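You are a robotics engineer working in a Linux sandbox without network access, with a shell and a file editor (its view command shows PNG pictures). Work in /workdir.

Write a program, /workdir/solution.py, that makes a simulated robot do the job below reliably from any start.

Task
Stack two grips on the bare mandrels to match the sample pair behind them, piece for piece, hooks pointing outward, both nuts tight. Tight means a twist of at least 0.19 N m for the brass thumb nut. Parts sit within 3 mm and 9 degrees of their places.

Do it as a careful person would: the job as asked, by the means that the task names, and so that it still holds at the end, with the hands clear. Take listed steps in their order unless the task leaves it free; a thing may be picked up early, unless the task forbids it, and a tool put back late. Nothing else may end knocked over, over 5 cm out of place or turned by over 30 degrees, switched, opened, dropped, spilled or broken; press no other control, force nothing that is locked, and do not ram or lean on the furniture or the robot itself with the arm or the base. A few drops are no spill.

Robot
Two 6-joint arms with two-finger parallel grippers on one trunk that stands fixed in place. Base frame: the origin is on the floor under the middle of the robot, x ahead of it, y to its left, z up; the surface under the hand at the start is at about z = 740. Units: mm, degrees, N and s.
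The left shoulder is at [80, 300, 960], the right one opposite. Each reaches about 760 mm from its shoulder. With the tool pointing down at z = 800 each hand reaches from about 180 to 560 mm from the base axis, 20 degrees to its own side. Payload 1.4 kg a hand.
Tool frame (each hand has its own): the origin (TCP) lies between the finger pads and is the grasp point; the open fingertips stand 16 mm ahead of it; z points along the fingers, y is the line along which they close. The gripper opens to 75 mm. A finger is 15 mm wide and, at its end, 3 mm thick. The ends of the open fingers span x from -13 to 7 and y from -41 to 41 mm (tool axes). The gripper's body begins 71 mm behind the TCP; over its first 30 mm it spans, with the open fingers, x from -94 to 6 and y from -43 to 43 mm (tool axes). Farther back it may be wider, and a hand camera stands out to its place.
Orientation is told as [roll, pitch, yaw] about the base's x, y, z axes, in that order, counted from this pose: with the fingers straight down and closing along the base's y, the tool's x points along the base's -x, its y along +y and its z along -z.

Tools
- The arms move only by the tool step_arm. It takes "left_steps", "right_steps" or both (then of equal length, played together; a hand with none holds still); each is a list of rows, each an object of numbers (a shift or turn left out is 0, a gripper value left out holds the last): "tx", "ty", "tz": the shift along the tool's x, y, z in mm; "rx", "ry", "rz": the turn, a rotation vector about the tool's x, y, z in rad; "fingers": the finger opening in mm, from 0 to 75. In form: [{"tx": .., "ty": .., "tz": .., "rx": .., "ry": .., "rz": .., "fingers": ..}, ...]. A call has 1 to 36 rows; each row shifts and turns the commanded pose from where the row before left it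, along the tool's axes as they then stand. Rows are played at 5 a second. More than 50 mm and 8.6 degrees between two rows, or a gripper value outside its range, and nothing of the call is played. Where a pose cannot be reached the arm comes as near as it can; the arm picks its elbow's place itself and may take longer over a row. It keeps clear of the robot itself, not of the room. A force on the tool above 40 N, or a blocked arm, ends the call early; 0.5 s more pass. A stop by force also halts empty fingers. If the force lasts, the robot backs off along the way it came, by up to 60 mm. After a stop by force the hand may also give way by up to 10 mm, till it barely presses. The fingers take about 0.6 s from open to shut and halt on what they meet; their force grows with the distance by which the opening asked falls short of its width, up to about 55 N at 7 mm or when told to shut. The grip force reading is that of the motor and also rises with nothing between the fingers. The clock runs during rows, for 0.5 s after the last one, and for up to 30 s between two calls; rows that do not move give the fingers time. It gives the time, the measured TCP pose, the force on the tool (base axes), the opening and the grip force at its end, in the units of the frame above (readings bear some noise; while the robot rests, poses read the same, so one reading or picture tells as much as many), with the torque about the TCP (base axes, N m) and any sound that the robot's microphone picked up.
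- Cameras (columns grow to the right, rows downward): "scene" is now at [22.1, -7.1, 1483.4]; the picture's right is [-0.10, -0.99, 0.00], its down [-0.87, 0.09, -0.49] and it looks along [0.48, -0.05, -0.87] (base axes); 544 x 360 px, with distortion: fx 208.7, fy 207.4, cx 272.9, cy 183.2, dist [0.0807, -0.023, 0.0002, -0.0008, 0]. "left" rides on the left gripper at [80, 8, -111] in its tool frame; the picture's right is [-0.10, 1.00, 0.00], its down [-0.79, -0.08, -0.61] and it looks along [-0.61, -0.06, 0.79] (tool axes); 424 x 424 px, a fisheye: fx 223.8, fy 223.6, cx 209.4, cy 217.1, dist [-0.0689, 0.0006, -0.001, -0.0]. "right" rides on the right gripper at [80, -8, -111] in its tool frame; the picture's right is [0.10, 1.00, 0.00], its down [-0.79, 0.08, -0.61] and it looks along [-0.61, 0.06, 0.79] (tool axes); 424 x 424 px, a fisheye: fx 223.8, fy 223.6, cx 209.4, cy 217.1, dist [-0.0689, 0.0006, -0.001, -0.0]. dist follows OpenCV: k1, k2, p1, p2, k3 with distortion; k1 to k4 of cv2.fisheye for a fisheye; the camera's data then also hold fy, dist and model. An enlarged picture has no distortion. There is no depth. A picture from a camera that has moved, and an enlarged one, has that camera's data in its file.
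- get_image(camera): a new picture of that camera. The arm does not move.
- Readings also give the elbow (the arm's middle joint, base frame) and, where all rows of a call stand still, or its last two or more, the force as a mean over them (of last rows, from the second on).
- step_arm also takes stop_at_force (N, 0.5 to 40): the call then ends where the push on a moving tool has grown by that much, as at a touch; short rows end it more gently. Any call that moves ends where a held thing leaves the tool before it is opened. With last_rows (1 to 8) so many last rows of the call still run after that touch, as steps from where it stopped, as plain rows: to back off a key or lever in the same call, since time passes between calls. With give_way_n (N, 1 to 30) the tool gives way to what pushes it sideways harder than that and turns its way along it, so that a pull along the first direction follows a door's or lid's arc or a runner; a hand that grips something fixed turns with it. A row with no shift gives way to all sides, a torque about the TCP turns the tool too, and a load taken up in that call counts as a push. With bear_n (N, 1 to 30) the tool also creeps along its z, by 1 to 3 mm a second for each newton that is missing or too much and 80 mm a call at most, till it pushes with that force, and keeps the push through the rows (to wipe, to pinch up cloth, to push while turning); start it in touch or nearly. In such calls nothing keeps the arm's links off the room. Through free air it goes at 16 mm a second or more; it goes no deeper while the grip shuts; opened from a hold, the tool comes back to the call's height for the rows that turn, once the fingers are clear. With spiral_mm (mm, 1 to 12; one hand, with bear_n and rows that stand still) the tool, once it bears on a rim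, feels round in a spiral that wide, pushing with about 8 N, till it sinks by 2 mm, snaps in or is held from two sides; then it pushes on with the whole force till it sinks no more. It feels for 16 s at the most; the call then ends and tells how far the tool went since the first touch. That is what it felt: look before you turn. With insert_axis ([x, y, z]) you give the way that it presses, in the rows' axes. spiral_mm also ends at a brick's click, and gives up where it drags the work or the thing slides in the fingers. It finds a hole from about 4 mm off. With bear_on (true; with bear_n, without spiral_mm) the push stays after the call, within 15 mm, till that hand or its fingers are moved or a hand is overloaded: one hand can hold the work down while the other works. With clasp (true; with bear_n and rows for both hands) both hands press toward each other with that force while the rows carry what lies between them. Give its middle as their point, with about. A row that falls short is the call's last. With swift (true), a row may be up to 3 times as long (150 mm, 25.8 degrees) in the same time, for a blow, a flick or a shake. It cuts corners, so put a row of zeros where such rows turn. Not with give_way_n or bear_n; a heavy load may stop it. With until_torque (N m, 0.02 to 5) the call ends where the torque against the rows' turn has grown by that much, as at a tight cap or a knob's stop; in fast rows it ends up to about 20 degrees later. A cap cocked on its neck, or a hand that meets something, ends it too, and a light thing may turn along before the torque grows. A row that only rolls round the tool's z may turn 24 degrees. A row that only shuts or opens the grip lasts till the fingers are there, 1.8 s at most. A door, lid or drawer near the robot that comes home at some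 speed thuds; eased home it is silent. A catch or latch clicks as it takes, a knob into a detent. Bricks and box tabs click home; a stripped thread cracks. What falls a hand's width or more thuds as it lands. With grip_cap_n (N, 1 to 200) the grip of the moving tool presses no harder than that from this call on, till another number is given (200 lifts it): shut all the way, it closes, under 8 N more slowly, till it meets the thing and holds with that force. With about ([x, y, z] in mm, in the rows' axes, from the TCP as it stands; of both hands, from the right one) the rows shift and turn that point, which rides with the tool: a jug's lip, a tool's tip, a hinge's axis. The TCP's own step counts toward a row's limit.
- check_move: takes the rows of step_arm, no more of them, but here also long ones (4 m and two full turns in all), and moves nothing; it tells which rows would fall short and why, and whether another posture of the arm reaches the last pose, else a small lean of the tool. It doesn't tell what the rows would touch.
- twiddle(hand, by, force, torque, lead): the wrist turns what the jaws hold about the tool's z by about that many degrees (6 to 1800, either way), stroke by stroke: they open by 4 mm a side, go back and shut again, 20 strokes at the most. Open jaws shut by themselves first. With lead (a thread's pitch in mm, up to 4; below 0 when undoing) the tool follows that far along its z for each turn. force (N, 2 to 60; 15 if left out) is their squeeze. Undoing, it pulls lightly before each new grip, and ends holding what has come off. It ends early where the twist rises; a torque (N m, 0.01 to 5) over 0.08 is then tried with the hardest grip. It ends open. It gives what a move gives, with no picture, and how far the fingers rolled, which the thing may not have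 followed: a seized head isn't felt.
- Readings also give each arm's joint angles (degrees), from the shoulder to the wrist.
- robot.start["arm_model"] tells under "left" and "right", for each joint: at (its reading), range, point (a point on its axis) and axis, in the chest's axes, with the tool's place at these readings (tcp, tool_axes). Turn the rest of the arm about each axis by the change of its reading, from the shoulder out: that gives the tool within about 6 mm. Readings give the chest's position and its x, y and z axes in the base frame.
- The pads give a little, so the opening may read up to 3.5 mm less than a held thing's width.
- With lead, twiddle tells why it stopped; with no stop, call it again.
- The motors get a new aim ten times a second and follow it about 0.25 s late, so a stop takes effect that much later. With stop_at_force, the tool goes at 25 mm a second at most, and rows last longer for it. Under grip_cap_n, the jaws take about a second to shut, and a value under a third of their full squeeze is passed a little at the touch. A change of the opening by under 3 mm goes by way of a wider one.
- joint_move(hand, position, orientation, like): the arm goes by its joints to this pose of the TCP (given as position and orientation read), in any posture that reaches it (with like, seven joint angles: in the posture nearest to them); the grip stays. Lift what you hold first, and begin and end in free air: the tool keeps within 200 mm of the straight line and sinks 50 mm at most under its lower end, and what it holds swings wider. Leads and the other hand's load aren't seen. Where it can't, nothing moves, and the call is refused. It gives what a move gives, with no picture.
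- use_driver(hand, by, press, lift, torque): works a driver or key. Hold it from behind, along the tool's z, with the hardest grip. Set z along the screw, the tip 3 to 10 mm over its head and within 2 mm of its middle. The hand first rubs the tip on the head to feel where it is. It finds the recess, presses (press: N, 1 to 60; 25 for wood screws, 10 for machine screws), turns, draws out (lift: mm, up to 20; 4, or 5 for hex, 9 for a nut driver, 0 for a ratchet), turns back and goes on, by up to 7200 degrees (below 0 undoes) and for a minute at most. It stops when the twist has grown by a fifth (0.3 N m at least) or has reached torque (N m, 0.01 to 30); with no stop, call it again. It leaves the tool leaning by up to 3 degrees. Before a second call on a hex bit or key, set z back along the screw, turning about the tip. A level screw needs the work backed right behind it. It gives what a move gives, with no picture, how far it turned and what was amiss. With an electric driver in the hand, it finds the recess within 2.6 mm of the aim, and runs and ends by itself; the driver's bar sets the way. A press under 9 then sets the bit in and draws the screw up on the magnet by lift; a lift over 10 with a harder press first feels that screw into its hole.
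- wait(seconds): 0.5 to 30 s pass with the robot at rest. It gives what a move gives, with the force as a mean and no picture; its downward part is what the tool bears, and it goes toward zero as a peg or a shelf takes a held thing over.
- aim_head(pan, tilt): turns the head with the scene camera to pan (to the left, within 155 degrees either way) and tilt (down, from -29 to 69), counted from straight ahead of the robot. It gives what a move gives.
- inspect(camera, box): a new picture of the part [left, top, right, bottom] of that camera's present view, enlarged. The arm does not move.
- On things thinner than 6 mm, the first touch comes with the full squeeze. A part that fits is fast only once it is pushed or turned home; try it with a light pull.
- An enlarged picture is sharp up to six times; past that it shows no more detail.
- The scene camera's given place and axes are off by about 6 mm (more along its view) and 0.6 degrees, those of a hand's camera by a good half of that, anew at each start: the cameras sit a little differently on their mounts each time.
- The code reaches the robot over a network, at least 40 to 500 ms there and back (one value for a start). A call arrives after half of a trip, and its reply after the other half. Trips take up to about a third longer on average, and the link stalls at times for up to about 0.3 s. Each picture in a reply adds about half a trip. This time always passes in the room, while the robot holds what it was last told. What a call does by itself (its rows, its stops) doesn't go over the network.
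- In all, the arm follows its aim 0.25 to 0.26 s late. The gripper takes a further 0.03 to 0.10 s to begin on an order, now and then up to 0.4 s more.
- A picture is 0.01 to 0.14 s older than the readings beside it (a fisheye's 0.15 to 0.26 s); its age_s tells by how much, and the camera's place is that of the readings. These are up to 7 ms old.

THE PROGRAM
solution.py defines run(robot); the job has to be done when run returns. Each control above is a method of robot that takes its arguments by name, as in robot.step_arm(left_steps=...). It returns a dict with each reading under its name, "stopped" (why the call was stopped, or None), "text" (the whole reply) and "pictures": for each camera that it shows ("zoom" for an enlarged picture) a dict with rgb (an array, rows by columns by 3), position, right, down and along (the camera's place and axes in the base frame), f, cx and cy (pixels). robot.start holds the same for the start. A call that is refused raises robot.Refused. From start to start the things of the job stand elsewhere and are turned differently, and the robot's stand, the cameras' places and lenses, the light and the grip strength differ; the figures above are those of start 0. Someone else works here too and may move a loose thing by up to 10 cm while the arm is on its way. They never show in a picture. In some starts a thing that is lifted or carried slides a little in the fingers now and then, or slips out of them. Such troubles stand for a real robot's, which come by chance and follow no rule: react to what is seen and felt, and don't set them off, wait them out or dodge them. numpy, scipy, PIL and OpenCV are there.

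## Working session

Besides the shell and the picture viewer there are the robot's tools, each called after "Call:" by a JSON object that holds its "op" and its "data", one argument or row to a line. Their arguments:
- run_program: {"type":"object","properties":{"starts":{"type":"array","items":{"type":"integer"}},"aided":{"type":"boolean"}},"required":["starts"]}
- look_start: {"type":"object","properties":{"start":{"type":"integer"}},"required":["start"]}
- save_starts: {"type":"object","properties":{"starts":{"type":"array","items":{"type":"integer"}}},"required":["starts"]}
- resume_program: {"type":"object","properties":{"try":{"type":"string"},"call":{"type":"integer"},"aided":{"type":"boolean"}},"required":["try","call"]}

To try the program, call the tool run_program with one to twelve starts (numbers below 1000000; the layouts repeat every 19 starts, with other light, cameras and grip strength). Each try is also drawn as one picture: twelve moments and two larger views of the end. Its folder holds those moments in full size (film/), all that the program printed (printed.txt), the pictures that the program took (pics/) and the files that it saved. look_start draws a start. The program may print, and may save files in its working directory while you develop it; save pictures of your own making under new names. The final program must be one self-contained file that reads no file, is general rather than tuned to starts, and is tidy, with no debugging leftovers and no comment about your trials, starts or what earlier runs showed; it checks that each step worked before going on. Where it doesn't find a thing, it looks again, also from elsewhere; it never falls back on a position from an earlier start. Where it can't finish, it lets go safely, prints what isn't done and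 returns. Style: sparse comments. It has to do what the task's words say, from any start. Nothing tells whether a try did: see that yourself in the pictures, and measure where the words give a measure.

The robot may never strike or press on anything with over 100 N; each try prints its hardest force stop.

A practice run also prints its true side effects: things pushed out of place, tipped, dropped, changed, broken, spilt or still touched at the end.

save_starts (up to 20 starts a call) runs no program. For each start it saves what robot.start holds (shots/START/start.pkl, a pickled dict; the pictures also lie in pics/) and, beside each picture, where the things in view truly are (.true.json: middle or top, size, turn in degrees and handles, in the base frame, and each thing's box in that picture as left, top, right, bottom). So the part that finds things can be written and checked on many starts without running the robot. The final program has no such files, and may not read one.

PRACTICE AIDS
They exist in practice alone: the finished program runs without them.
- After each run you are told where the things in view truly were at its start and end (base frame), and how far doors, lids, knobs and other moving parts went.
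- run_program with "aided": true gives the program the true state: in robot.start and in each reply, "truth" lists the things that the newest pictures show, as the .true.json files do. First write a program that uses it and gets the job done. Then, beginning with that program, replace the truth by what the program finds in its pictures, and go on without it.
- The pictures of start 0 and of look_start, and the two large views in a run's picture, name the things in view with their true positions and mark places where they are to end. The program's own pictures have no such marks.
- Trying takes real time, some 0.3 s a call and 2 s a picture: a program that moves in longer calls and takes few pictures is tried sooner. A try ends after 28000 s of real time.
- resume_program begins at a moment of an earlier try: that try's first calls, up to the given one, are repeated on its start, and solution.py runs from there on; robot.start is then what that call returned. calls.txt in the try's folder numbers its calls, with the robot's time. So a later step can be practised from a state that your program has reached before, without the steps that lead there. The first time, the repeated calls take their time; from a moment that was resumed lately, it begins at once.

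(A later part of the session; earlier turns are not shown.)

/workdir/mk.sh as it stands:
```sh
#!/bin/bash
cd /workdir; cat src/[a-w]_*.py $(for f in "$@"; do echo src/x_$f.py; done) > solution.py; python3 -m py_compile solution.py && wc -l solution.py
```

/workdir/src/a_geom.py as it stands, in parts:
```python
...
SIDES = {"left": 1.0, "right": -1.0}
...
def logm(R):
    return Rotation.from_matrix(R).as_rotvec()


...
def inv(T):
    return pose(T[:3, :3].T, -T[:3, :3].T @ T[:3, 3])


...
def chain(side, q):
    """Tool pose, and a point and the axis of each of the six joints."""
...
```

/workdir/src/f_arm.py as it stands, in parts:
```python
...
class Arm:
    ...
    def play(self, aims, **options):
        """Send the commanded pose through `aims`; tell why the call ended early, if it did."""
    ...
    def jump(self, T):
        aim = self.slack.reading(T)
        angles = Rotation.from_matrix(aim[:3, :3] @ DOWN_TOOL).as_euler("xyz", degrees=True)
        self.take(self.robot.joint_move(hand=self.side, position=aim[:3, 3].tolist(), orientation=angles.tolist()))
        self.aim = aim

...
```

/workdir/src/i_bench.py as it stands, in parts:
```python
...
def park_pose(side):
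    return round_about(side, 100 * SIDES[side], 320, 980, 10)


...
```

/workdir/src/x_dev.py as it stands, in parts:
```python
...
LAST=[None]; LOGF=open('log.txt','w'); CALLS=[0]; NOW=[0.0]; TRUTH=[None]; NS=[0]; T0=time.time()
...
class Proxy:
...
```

```bash
cd /workdir && cat > src/x_wrist.py <<'EOF'
def run(robot):
    robot=Proxy(robot); A={s:Arm(robot,s) for s in SIDES}
    for s in SIDES: A[s].jump(park_pose(s))
    def go(arm,q0,q1):
        n=int(np.abs(q1-q0).max()/4)+1; return arm.play([chain(arm.side,q0+(q1-q0)*k/n)[0] for k in range(1,n+1)])
    s='right'; arm=A[s]
    for q2,q3 in ((0,35),(0,50),(20,35),(20,55),(20,75),(30,60),(40,25),(40,35),(40,45),(40,55),(50,28),(50,40),(50,48)):
        a=np.array([-10,q2,q3,55,90,0.]); arm.jump(chain(s,a)[0]); row=[]
        for q4 in (65,72,79,86):
            b=a.copy(); b[3]=q4; D=inv(arm.aim)@chain(s,b)[0]
            txt=robot.check_move(right_steps=[dict(zip(("tx","ty","tz","rx","ry","rz"),map(float,[*D[:3,3],*logm(D[:3,:3])])))])['text']
            stop=go(arm,a,b); a=b; row.append('%s%s%s'%(np.array(LAST[0][s+'_joint angles'])[[1,3,4]].round().astype(int),'!' if stop else '','' if 'every row' in txt else '?'))
        print(q2,q3,*row, txt[60:130] if q2==50 else '')
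EOF
./mk.sh dev wrist
```

```text
1967 solution.py
```

Call:
{"op": "run_program", "data": {
  "starts": [3],
  "aided": true
}}

```text
start 3: the program ran to its end; ended at 105 s after 119 calls; force stops 0; side effects: none; picture: runs/025_start3/film.png
truly, at the start (base frame, mm): brass ferrule middle [480.0, 327.0, 748.0], turned -134.0 degrees; black horn ring middle [598.0, -328.0, 744.0], turned -4.0 degrees; white bone ring middle [287.0, 253.0, 744.0], turned -46.0 degrees; dark grip block middle [311.0, -324.0, 760.0], turned -66.0 degrees; white bone ring middle [260.0, -137.0, 744.0], turned -91.0 degrees; black horn ring middle [491.0, 394.0, 744.0], turned 149.0 degrees; dark hooked pommel middle [355.0, 148.0, 756.0], turned -78.0 degrees; brass end ring middle [702.0, -253.0, 744.0], turned 25.0 degrees; steel ferrule middle [626.0, 348.0, 748.0], turned -33.0 degrees; red resin ring middle [386.0, 17.0, 744.0], turned 23.0 degrees; pale grip block middle [557.0, 325.0, 754.0], turned 101.0 degrees; black horn ring middle [607.0, -96.0, 744.0], turned -43.0 degrees; pale grip block middle [640.0, 235.0, 754.0], turned 53.0 degrees; red resin ring middle [585.0, 34.0, 744.0], turned -46.0 degrees; pale hooked pommel middle [559.0, 158.0, 756.0], turned 43.0 degrees; brass thumb nut middle [508.0, -199.0, 746.0], turned -52.0 degrees
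truly, at the end (base frame, mm): brass ferrule middle [480.0, 327.0, 748.0], turned -134.0 degrees; black horn ring middle [598.0, -328.0, 744.0], turned -4.0 degrees; white bone ring middle [287.0, 253.0, 744.0], turned -46.0 degrees; dark grip block middle [311.0, -324.0, 760.0], turned -66.0 degrees; white bone ring middle [260.0, -137.0, 744.0], turned -91.0 degrees; black horn ring middle [491.0, 394.0, 744.0], turned 149.0 degrees; dark hooked pommel middle [355.0, 148.0, 756.0], turned -78.0 degrees; brass end ring middle [702.0, -253.0, 744.0], turned 25.0 degrees; steel ferrule middle [626.0, 348.0, 748.0], turned -33.0 degrees; red resin ring middle [386.0, 17.0, 744.0], turned 23.0 degrees; pale grip block middle [557.0, 325.0, 754.0], turned 101.0 degrees; black horn ring middle [607.0, -96.0, 744.0], turned -43.0 degrees; pale grip block middle [640.0, 235.0, 754.0], turned 53.0 degrees; red resin ring middle [585.0, 34.0, 744.0], turned -46.0 degrees; pale hooked pommel middle [559.0, 158.0, 756.0], turned 43.0 degrees; brass thumb nut middle [508.0, -199.0, 746.0], turned -52.0 degrees
0 35 [ 0 35 65] [ 0 35 72] [ 0 35 78] [ 0 35 86] 
0 50 [ 0 51 64] [ 0 51 71] [ 0 50 79] [ 0 50 86] 
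20 35 [20 35 65] [20 34 72] [20 36 78] [20 35 82] 
20 55 [20 55 65] [20 55 72] [19 57 78] [19 56 84] 
20 75 [20 75 65] [20 75 72] [20 74 79] [20 75 84] 
30 60 [30 60 65] [30 60 72] [30 60 78] [30 60 83] 
40 25 [41 26 65] [39 28 71] [39 28 76] [39 27 76] 
40 35 [40 35 65] [41 34 72] [40 35 78] [40 34 78] 
40 45 [40 44 65] [40 46 71] [40 45 79] [40 46 80] 
40 55 [40 55 65] [40 55 72] [40 56 78] [40 55 82] 
50 28 [50 30 65] [49 30 71] [50 28 73] [50 28 74] 
50 40 [50 40 65] [50 40 72] [50 39 77] [50 40 78] 
50 48 [50 49 64] [50 48 72] [50 48 79] [50 48 80]
```

```bash
cd /workdir; ls; wc -l src/*
```

```text
__pycache__
cams005.pkl
col.pkl
dev.py
fake.py
fing.pkl
fing2.pkl
k0.py
k1.py
k10.py
k11.py
k12.py
k13.py
k14.py
k15.py
k16.py
k17.py
k18.py
k19.py
k2.py
k20.py
k21.py
k22.py
k23.py
k3.py
k4.py
k5.py
k6.py
k7.py
k8.py
k9.py
mk.sh
mont.py
old
pics
runs
shots
solution.py
src
start0
v
   137 src/a_geom.py
    37 src/b_cam.py
   140 src/c_shape.py
   199 src/d_fit.py
    68 src/e_scene.py
   163 src/e_things.py
   223 src/f_arm.py
   140 src/g_room.py
   255 src/h_plan.py
   118 src/i_bench.py
   259 src/j_hand.py
   129 src/k_job.py
    33 src/x_base.py
    25 src/x_cal.py
    15 src/x_chk.py
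    37 src/x_close.py
    86 src/x_dev.py
    34 src/x_four.py
    23 src/x_fric.py
     5 src/x_go.py
    23 src/x_grip.py
     9 src/x_hand.py
    95 src/x_lib.py
    26 src/x_log.py
    21 src/x_nut.py
   117 src/x_one.py
    23 src/x_survey.py
    39 src/x_three.py
    43 src/x_two.py
    13 src/x_wrist.py
  2535 total
```

```bash
cd /workdir; cat src/a_geom.py src/f_arm.py src/g_room.py
```

```text
import copy
import functools
import heapq
import itertools
import math

import cv2
import numpy as np
from scipy import ndimage, optimize, spatial
from scipy.spatial.transform import Rotation

SIDES = {"left": 1.0, "right": -1.0}
UP = np.array([0.0, 0.0, 1.0])
DOWN_TOOL = np.diag([-1.0, 1.0, -1.0])


# ---------------------------------------------------------------- geometry

def rot(axis, deg):
    c, s = math.cos(math.radians(deg)), math.sin(math.radians(deg))
    if axis == "x":
        return np.array([[1, 0, 0], [0, c, -s], [0, s, c]])
    if axis == "y":
        return np.array([[c, 0, s], [0, 1, 0], [-s, 0, c]])
    return np.array([[c, -s, 0], [s, c, 0], [0, 0, 1]])


def expm(v):
    return cv2.Rodrigues(np.asarray(v, float).reshape(3, 1))[0]


def logm(R):
    return Rotation.from_matrix(R).as_rotvec()


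def pose(R=None, p=(0, 0, 0)):
    T = np.eye(4)
    if R is not None:
        T[:3, :3] = R
    T[:3, 3] = p
    return T


def squared(R):
    u, _, vt = np.linalg.svd(R)
    return u @ vt


def inv(T):
    return pose(T[:3, :3].T, -T[:3, :3].T @ T[:3, 3])


def apply(T, pts):
    return np.asarray(pts, float) @ T[:3, :3].T + T[:3, 3]


def shifted(T, d):
    return pose(T[:3, :3], T[:3, 3] + d)


def unit(v):
    v = np.asarray(v, float)
    return v / (np.linalg.norm(v, axis=-1, keepdims=True) + 1e-12)


def wrap(a, period=360.0):
    return (a + period / 2) % period - period / 2


def angle_between(Ra, Rb):
    return math.degrees(np.linalg.norm(logm(Ra.T @ Rb)))


def yaw_of(T):
    return math.degrees(math.atan2(T[1, 0], T[0, 0]))


def tilt_of(T):
    return math.degrees(math.acos(np.clip(T[2, 2], -1, 1)))


def tool_axes(heading, lean=0.0):
    """Fingers down, then leant by `lean` toward `heading`; they close across the heading."""
    return rot("z", heading) @ rot("y", -lean) @ DOWN_TOOL


# -------------------------------------------------------------- kinematics

UPPER, FORE, WRIST = 264.0, math.hypot(60.0, 245.0), 74.0
FORE_BEND = math.degrees(math.atan2(60.0, 245.0))
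HAND = np.array([44.0, 0.0, 166.3])
Q_LOW = np.array([-148.0, -38.0, 2.0, -88.0, 2.0, -118.0])
Q_HIGH = np.array([173.0, 118.0, 165.0, 88.0, 178.0, 118.0])


def chain(side, q):
    """Tool pose, and a point and the axis of each of the six joints."""
    s = -SIDES[side]
    p0 = np.array([60.0, -300.0 * s, 960.0])
    R = rot("z", s * q[0])
    across = R[:, 1]
    p1 = p0 + 20.0 * R[:, 0]
    R = R @ rot("y", q[1])
    p2 = p1 + UPPER * R[:, 2]
    R = R @ rot("y", q[2])
    p3 = p2 + R @ [-60.0, 0.0, 245.0]
    R = R @ rot("y", q[3])
    p4 = p3 + WRIST * R[:, 2]
    a4 = s * R[:, 0]
    R = R @ rot("x", s * (q[4] - 90.0)) @ rot("z", s * q[5])
    return (pose(R, p4 + R @ HAND), np.array([p0, p1, p2, p3, p4, p4]),
            np.array([s * UP, across, across, across, a4, s * R[:, 2]]))


def joints_for(side, T):
    """Joint angles for a tool pose, elbow up, and the arm's spare length in mm."""
    s = -SIDES[side]
    R = T[:3, :3]
    w = T[:3, 3] - R @ HAND - [60.0, -300.0 * s, 960.0]
    turn = math.degrees(math.atan2(w[1], w[0]))
    L = rot("z", -turn) @ R
    swing = -math.degrees(math.asin(max(-1.0, min(1.0, L[1, 2]))))
    pitch = math.degrees(math.atan2(L[0, 2], L[2, 2])) % 360.0
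    roll = math.degrees(math.atan2(L[1, 0], L[1, 1]))
    r = math.hypot(w[0], w[1]) - 20.0 - WRIST * math.sin(math.radians(pitch))
    h = w[2] - WRIST * math.cos(math.radians(pitch))
    d = math.hypot(r, h)
    bend = math.acos(max(-1.0, min(1.0, (d * d - UPPER ** 2 - FORE ** 2) / (2 * UPPER * FORE))))
    lift = math.degrees(math.atan2(r, h) - math.atan2(FORE * math.sin(bend), UPPER + FORE * math.cos(bend)))
    elbow = math.degrees(bend) + FORE_BEND
    return np.array([s * turn, lift, elbow, pitch - lift - elbow, 90.0 + s * swing, s * roll]), UPPER + FORE - d


def reach_margin(side, T):
    """Distance to the nearest limit, in degrees of a joint or mm of stretch."""
    q, spare = joints_for(side, T)
    return min(spare, (q - Q_LOW).min(), (Q_HIGH - q).min())


# -------------------------------------------------------------------- the arms

OPEN = 75.0
# Sections of a finger: z, front and back x, inner face, outer face at the front and at the back.
FINGER = [(-32, 6.3, -48.3, 2.25, 17.2, 12.0), (-8, 6.0, -25.8, 0.5, 7.6, 5.0),
          (14.5, 7.4, -6.3, -0.1, 2.7, 0.7), (16, 5.6, -2.6, -0.05, 2.0, 2.0)]


def finger(sign):
    rings = np.array([[[f, o, z], [b, ob, z], [b, i, z], [f, i, z]] for z, f, b, i, o, ob in FINGER])
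    return Solid(rings if sign > 0 else (rings * [1, -1, 1])[:, ::-1], rims=False, gap=1.0, floor=False)


FINGERS = {1: finger(1), -1: finger(-1)}
PALM = Solid([oblong(z, 55, 60) + [-39, 0, 0] for z in (-101, -62)])


def fingers_at(T, opening):
    return [(body, T @ at(y=sign * opening / 2)) for sign, body in FINGERS.items()]


def read_pose(reply, side):
    roll, pitch, yaw = reply[side + "_orientation"]
    return pose(rot("z", yaw) @ rot("y", pitch) @ rot("x", roll) @ DOWN_TOOL, reply[side + "_position"])


def between(A, B, step, turn=6.0):
    """Poses on the straight way from A to B, without A."""
    n = max(1, math.ceil(np.linalg.norm(B[:3, 3] - A[:3, 3]) / step),
            math.ceil(angle_between(A[:3, :3], B[:3, :3]) / turn))
    w = logm(A[:3, :3].T @ B[:3, :3])
    return [pose(A[:3, :3] @ expm(w * k / n), A[:3, 3] + (B[:3, 3] - A[:3, 3]) * k / n) for k in range(1, n + 1)]


def reachable(side, T):
    """T, or the pose next to it that lies inside the arm's limits."""
    q, spare = joints_for(side, T)
    inside = np.clip(q, np.maximum(Q_LOW + 1, [-180, -180, 22, -180, -180, -180]), Q_HIGH - 1)
    if np.all(inside == q):
        return T
    inside[[1, 3]] -= (inside[2] - q[2]) / 2
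    return chain(side, inside)[0]


def paced(poses, start, top=45.0):
    """Some of the poses, so spaced that the hand starts and ends gently."""
    chain_of = [start] + poses
    way = np.cumsum([max(np.linalg.norm(A[:3, 3] - B[:3, 3]), 5.6 * angle_between(A[:3, :3], B[:3, :3]))
                     for A, B in zip(chain_of, poses)])
    kept, last = [], 0.0
    for T, here, ahead in zip(poses, way, way[1:]):
        if ahead - last > min(top, 15 + 0.4 * min(last, way[-1] - here)):
            kept.append(T)
            last = here
    return kept + poses[-1:]


class Slack:
    """Kalman estimate of how the hand's true pose differs from the motors' reading.

    The state holds errors of the arm's foot, of the joints and of the tool, and a remainder that
    only holds near the posture in which it was last seen."""

    SIGMA = np.array([7, 7, 3, .7, .7, .4] + [1.5] * 6 + [1, 1, 1, .4, .4, .4] + [.8, .8, .8, .2, .2, .2])

    def __init__(self, side):
        self.side, self.foot = side, at(60, 300 * SIDES[side], 960)
        self.x, self.P, self.q = np.zeros(24), np.diag(self.SIGMA ** 2), np.zeros(6)

    def fade(self, q):
        return np.r_[np.ones(18), np.full(6, math.exp(-np.linalg.norm(q - self.q) / 60))]

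    def model(self, q, x):
        return moved(self.foot, x[:6]) @ inv(self.foot) @ moved(chain(self.side, q + x[6:12])[0], x[12:18] + x[18:])

    def true(self, T):
        q = joints_for(self.side, T)[0]
        return self.model(q, self.x * self.fade(q)) @ inv(chain(self.side, q)[0]) @ T

    def reading(self, T, rounds=3):
        X = T
        for _ in range(rounds):
            X = X @ inv(self.true(X)) @ T
        return pose(squared(X[:3, :3]), X[:3, 3])

    def predict(self, read, seen):
        """The state at this posture, and where a thing seen from the tool lies, with its derivative."""
        q = joints_for(self.side, read)[0]
        fade = self.fade(q)
        x, P = self.x * fade, self.P * np.outer(fade, fade) + np.diag(self.SIGMA ** 2 * (1 - fade ** 2))
        T = self.model(q, x) @ seen
        H = np.stack([offset(T, self.model(q, x + 0.01 * e) @ seen) / 0.01 for e in np.eye(24)], 1)
        return q, x, P, T, H

    def spread(self, read, seen):
        _, _, P, _, H = self.predict(read, seen)
        return np.sqrt(np.diag(H @ P @ H.T))

    def learn(self, read, seen, known, noise):
        self.q, x, P, T, H = self.predict(read, seen)
        gain = P @ H.T @ np.linalg.inv(H @ P @ H.T + noise)
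        self.x, self.P = x + gain @ offset(T, known), P - gain @ H @ P


class Arm:
    def __init__(self, robot, side):
        self.robot, self.side, self.slack = robot, side, Slack(side)
        self.take(robot.start)
        self.aim = self.read
        self.opening = OPEN
        start = robot.start["pictures"][side]
        self.lens, self.given_mount = Lens(start), inv(self.read) @ camera_pose(start)
        self.mount_fix = np.eye(4)
        self.failures = []

    def take(self, reply):
        self.read = read_pose(reply, self.side)
        self.width = reply[self.side + "_grip_width"]
        self.force = np.array(reply[self.side + "_wrist_force"])
        self.torque = np.array(reply[self.side + "_wrist_torque"])
        return reply

    @property
    def T(self):
        return self.slack.true(self.read)

    @property
    def lag(self):
        return np.linalg.norm(self.read[:3, 3] - self.aim[:3, 3])

    def margin(self, T):
        return reach_margin(self.side, self.slack.reading(T, 1))

    def play(self, aims, **options):
        """Send the commanded pose through `aims`; tell why the call ended early, if it did."""
        rows = []
        for goal in aims:
            for T in between(self.aim, reachable(self.side, goal), 48.0, 8.3):
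                D, self.aim = inv(self.aim) @ T, T
                values = [*D[:3, 3], *logm(D[:3, :3]), self.opening]
                rows.append(dict(zip(("tx", "ty", "tz", "rx", "ry", "rz", "fingers"), map(float, values))))
        for k in range(0, len(rows), 36):
            reply = self.take(self.robot.step_arm(**{self.side + "_steps": rows[k:k + 36]}, **options))
            if reply["stopped"]:
                self.aim = self.read
                return reply["stopped"]
        return None

    def follow(self, path, **options):
        return self.play([self.slack.reading(T) for T in path], **options)

    def glide(self, T, step=15.0, **options):
        return self.play(between(self.aim, self.slack.reading(T), step), **options)

    def correct(self, T, step=6.0, **options):
        """Move the command by what the hand lacks to be at T."""
        want = self.slack.reading(T)
        aim = pose(squared(want[:3, :3] @ self.read[:3, :3].T @ self.aim[:3, :3]),
                   self.aim[:3, 3] + want[:3, 3] - self.read[:3, 3])
        return self.play(between(self.aim, aim, step), **options) or ("it fell short" if self.lag > 20 else None)

    def settle(self, T, tolerance, tries=5):
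        """Work the hand against the joints' friction till it is within `tolerance` (x, y, z) of T."""
        for _ in range(tries):
            if np.all(np.abs(T[:3, 3] - self.T[:3, 3]) <= tolerance) and angle_between(T[:3, :3], self.T[:3, :3]) < 1:
                break
            stop = self.correct(T)
            if stop:
                return stop
        return None

    def jump(self, T):
        aim = self.slack.reading(T)
        angles = Rotation.from_matrix(aim[:3, :3] @ DOWN_TOOL).as_euler("xyz", degrees=True)
        self.take(self.robot.joint_move(hand=self.side, position=aim[:3, 3].tolist(), orientation=angles.tolist()))
        self.aim = aim

    def set_fingers(self, opening, rows=1, **options):
        self.opening = opening
        return self.play([self.aim] * rows, **options)

    def place(self, view):
        view.C = self.T @ view.mount
        return view

    def view_of(self, pic):
        view = View(pic)
        view.mount = self.mount_fix @ inv(self.read) @ view.C
        return self.place(view).behind(fingers_at(self.T, self.width) + [(PALM, self.T)])

    def wide(self):
        return self.view_of(self.robot.get_image(camera=self.side)["pictures"][self.side])

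    def zoom(self, point, radius):
        d = apply(inv(self.T @ self.mount_fix @ self.given_mount), point)
        half = int(np.clip(self.lens.fx * math.atan2(radius, np.linalg.norm(d)), 30, 150))
        u, v = np.clip(self.lens.project(d), half, [self.lens.w - half, self.lens.h - half]).astype(int).tolist()
        reply = self.robot.inspect(camera=self.side, box=[u - half, v - half, u + half, v + half])
        return self.view_of(reply["pictures"]["zoom"])

    def learn(self, fit, known, sigma, views=()):
        """Use a fitted thing whose pose is known to within `sigma`; give back its pose thereafter."""
        seen = inv(self.T) @ fit.T
        noise = np.linalg.inv(fit.info / 9 + 1e-6 * np.eye(6)) + np.diag(np.square(sigma))
        self.slack.learn(self.read, seen, known, noise)
        for view in views:
            self.place(view)
        return self.T @ seen

    def find_fingers(self):
        """Learn where the camera truly sits from a picture of the open fingers."""
        view = self.zoom(apply(self.T, [0, 0, 3]), 58)
        view.screens = []
        body, T = Group(fingers_at(np.eye(4), OPEN)), self.T
        ray = unit(T[:3, 3] - view.C[:3, 3])
        fits = [refine([view], body, search(view, body, [shifted(T, d * ray)], 40, 1, 1)[0],
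                       [4, 4, 4, .3, .3, .3], (3, 3, 2, 1.5, 1), T) for d in range(-15, 16, 3)]
        best = max(fits, key=lambda f: f.score)
        if best.score > 0.4:
            self.mount_fix = inv(best.T) @ T @ self.mount_fix
        return best.score > 0.4


# -------------------------------------------------------------- keeping clear

# Balls that fill a finger: z, radius, and their x.
FINGER_BALLS = [(15, 1.5, (6, 0, -5)), (8, 2.2, (5, -1, -6, -10)), (0, 3, (3.5, -3, -10, -16)),
                (-9, 4, (2, -6, -14, -22)), (-20, 6, (0, -10, -20, -31)), (-33, 8.5, (-2, -15, -28, -41)),
                (-48, 11, (-5, -22, -39, -56)), (-62, 13, (-7, -25, -44, -63, -82))]
CAMERA = np.array([87.0, 8.0, -120.0])


@functools.lru_cache(maxsize=None)
def hand_balls(side, opening):
    """Rows of x, y, z and radius that fill the hand, in the tool's frame."""
    camera = CAMERA * [1, SIDES[side], 1]
    balls = [(x, s * (opening / 2 + r), z, r) for z, r, xs in FINGER_BALLS for x in xs for s in (1, -1)]
    balls += [(x, y, -85, 14) for x in (-8, -32, -56, -80) for y in (-29, 0, 29)]
    balls += [(-44, 0, z, 31) for z in (-115, -145)] + [(*camera, 16)]
    balls += [(x, camera[1], -122, 8) for x in range(-5, 75, 13)]
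    return np.array(balls, float)


def load_balls(thing, H):
    """The same for a held thing."""
    points = apply(H, thing.body.V[:, ::4].reshape(-1, 3))
    return np.c_[points, np.zeros(len(points))]


def arm_balls(side, T):
    _, p, axes = chain(side, joints_for(side, T)[0])
    motor = SIDES[side] * axes[4]
    return np.array([(*p[4], 36), (*(p[4] + 40 * motor), 36), (*(p[4] + 80 * motor), 38), (*p[3], 42),
                     *((*(p[3] + (p[2] - p[3]) * t), 42) for t in (0.2, 0.4))])


def prism(body, T):
    """A body as an upright prism with rounded corners: middle, yaw, core half sizes, rounding and top."""
    points, R = apply(T, body.points), rot("z", yaw_of(T))[:2, :2]
    flat = points[:, :2] @ R
    half = np.ptp(flat, axis=0) / 2
    rounding = 0.7 * half.min() if len(points) > 12 else 0.0
    return [*(R @ (flat.min(0) + half)), *R[:, 0], *(half - rounding), rounding, points[:, 2].max()]


ROBOT = [[60, 300, 1, 0, 0, 0, 85, 1020], [60, -300, 1, 0, 0, 0, 85, 1020], [10, 0, 1, 0, 0, 0, 70, 1500],
         [0, 0, 1, 0, 168, 450, 0, 858]]


class Room:
    """What the hand must keep off."""

    def __init__(self, items):
        self.prisms = np.array(ROBOT + [prism(body, T) for body, T in items], float)

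    def gaps(self, balls):
        """The distance of each ball from the nearest prism."""
        x, y, c, s, a, b, rounding, top = self.prisms.T
        dx, dy = balls[..., 0, None] - x, balls[..., 1, None] - y
        side = np.hypot(np.maximum(abs(c * dx + s * dy) - a, 0), np.maximum(abs(c * dy - s * dx) - b, 0)) - rounding
        over = balls[..., 2, None] - top
        distance = np.hypot(np.maximum(side, 0), np.maximum(over, 0)) + np.minimum(np.maximum(side, over), 0)
        return distance.min(-1) - balls[..., 3]

    def gap(self, side, T, balls, spare_tips=False):
        """The least distance of the arm and the balls that ride on its tool from the prisms and the bench."""
        placed = np.vstack([np.c_[apply(T, balls[:, :3]), balls[:, 3]], arm_balls(side, T)])
        height = placed[:, 2] - placed[:, 3] - TABLE_Z
        if spare_tips:
            height[:len(balls)][balls[:, 2] > -40] = np.inf
        return min(self.gaps(placed).min(), height.min())


def azimuth(side, p):
    return math.degrees(math.atan2(p[1] - 300 * SIDES[side], p[0] - 60))


def outward(side, p):
    return unit([p[0] - 60, p[1] - 300 * SIDES[side], 0.0])


def round_about(side, bearing, radius, z, lean):
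    return pose(tool_axes(bearing, lean), [60, 300 * SIDES[side], z] + rot("z", bearing) @ [radius, 0, 0])


def stations(side, T, scatter):
    """Postures to pass through on the way from or to T, with `scatter` more of them at random."""
    p, q, out = T[:3, 3], joints_for(side, T)[0], []
    for rise in (0, 40, 90, 150, 210):
        ways = (shifted(T, rise * UP - pull * outward(side, p)) for pull in range(0 if rise else 80, 260, 10))
        out += [X for X in ways if reach_margin(side, X) > 10 and X[2, 3] < 1020][:1]
    out += [round_about(side, azimuth(side, p), 340, z, 15) for z in (830, 970)]
    out = [joints_for(side, X)[0] for X in out] + [q + [0, -a, 0, a / 2, 0, 0] for a in (8, 16, 26)]
    out += list(q + [0, -12, 5, 0, 0, 0] + np.random.default_rng(0).normal(0, [7, 9, 12, 12, 12, 20], (scatter, 6)))
    return [q for q in out if np.all(q > Q_LOW + 3) and np.all(q < Q_HIGH - 3) and q[2] > 26]


def route(room, side, A, B, balls, laden=False):
    """Poses from A to B that keep clear of the room, low ones if the hand is laden; None if there are none."""
    for scatter, clearance in ((0, 24), (25, 18), (60, 10)):
        nodes = [joints_for(side, T)[0] for T in (A, B)] + stations(side, A, scatter) + stations(side, B, scatter)
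        poses = shortest_way(room, side, nodes, balls, clearance, laden)
        if poses:
            return poses[:-1] + [B]
    return None


def shortest_way(room, side, nodes, balls, clearance, laden):
    """The way from the first posture to the second over any of the others."""
    poses = [chain(side, q)[0] for q in nodes]
    places, gaps = [T[:3, 3] for T in poses], [room.gap(side, T, balls) for T in poses]

    def needed(p):
        return min([clearance] + [gaps[k] - 3 + 0.15 * np.linalg.norm(p - places[k]) for k in (0, 1)])

    def length(i, k):
        return max(np.linalg.norm(places[i] - places[k]), 4.5 * np.abs(nodes[i] - nodes[k]).max())

    def leg(i, k):
        way = []
        for t in np.linspace(0, 1, int(length(i, k) / 14) + 2)[1:]:
            way.append(chain(side, nodes[i] + (nodes[k] - nodes[i]) * t)[0])
            if room.gap(side, way[-1], balls) < needed(way[-1][:3, 3]):
                return None
        return way

    free = {k for k, gap in enumerate(gaps) if gap >= needed(places[k])}
    reached, queue, last, cost = {0: []}, [], 0, 0.0
    while last != 1:
        for k in free - set(reached):
            height = (places[last][2] + places[k][2]) / 2 - TABLE_Z
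            total = cost + 30 + length(last, k) * (1 + laden * height / 80)
            heapq.heappush(queue, (total + length(k, 1), total, last, k))
        way = None
        while not way:
            if not queue:
                return None
            _, cost, i, last = heapq.heappop(queue)
            way = None if last in reached else leg(i, last)
        reached[last] = reached[i] + way
    return reached[1]
```

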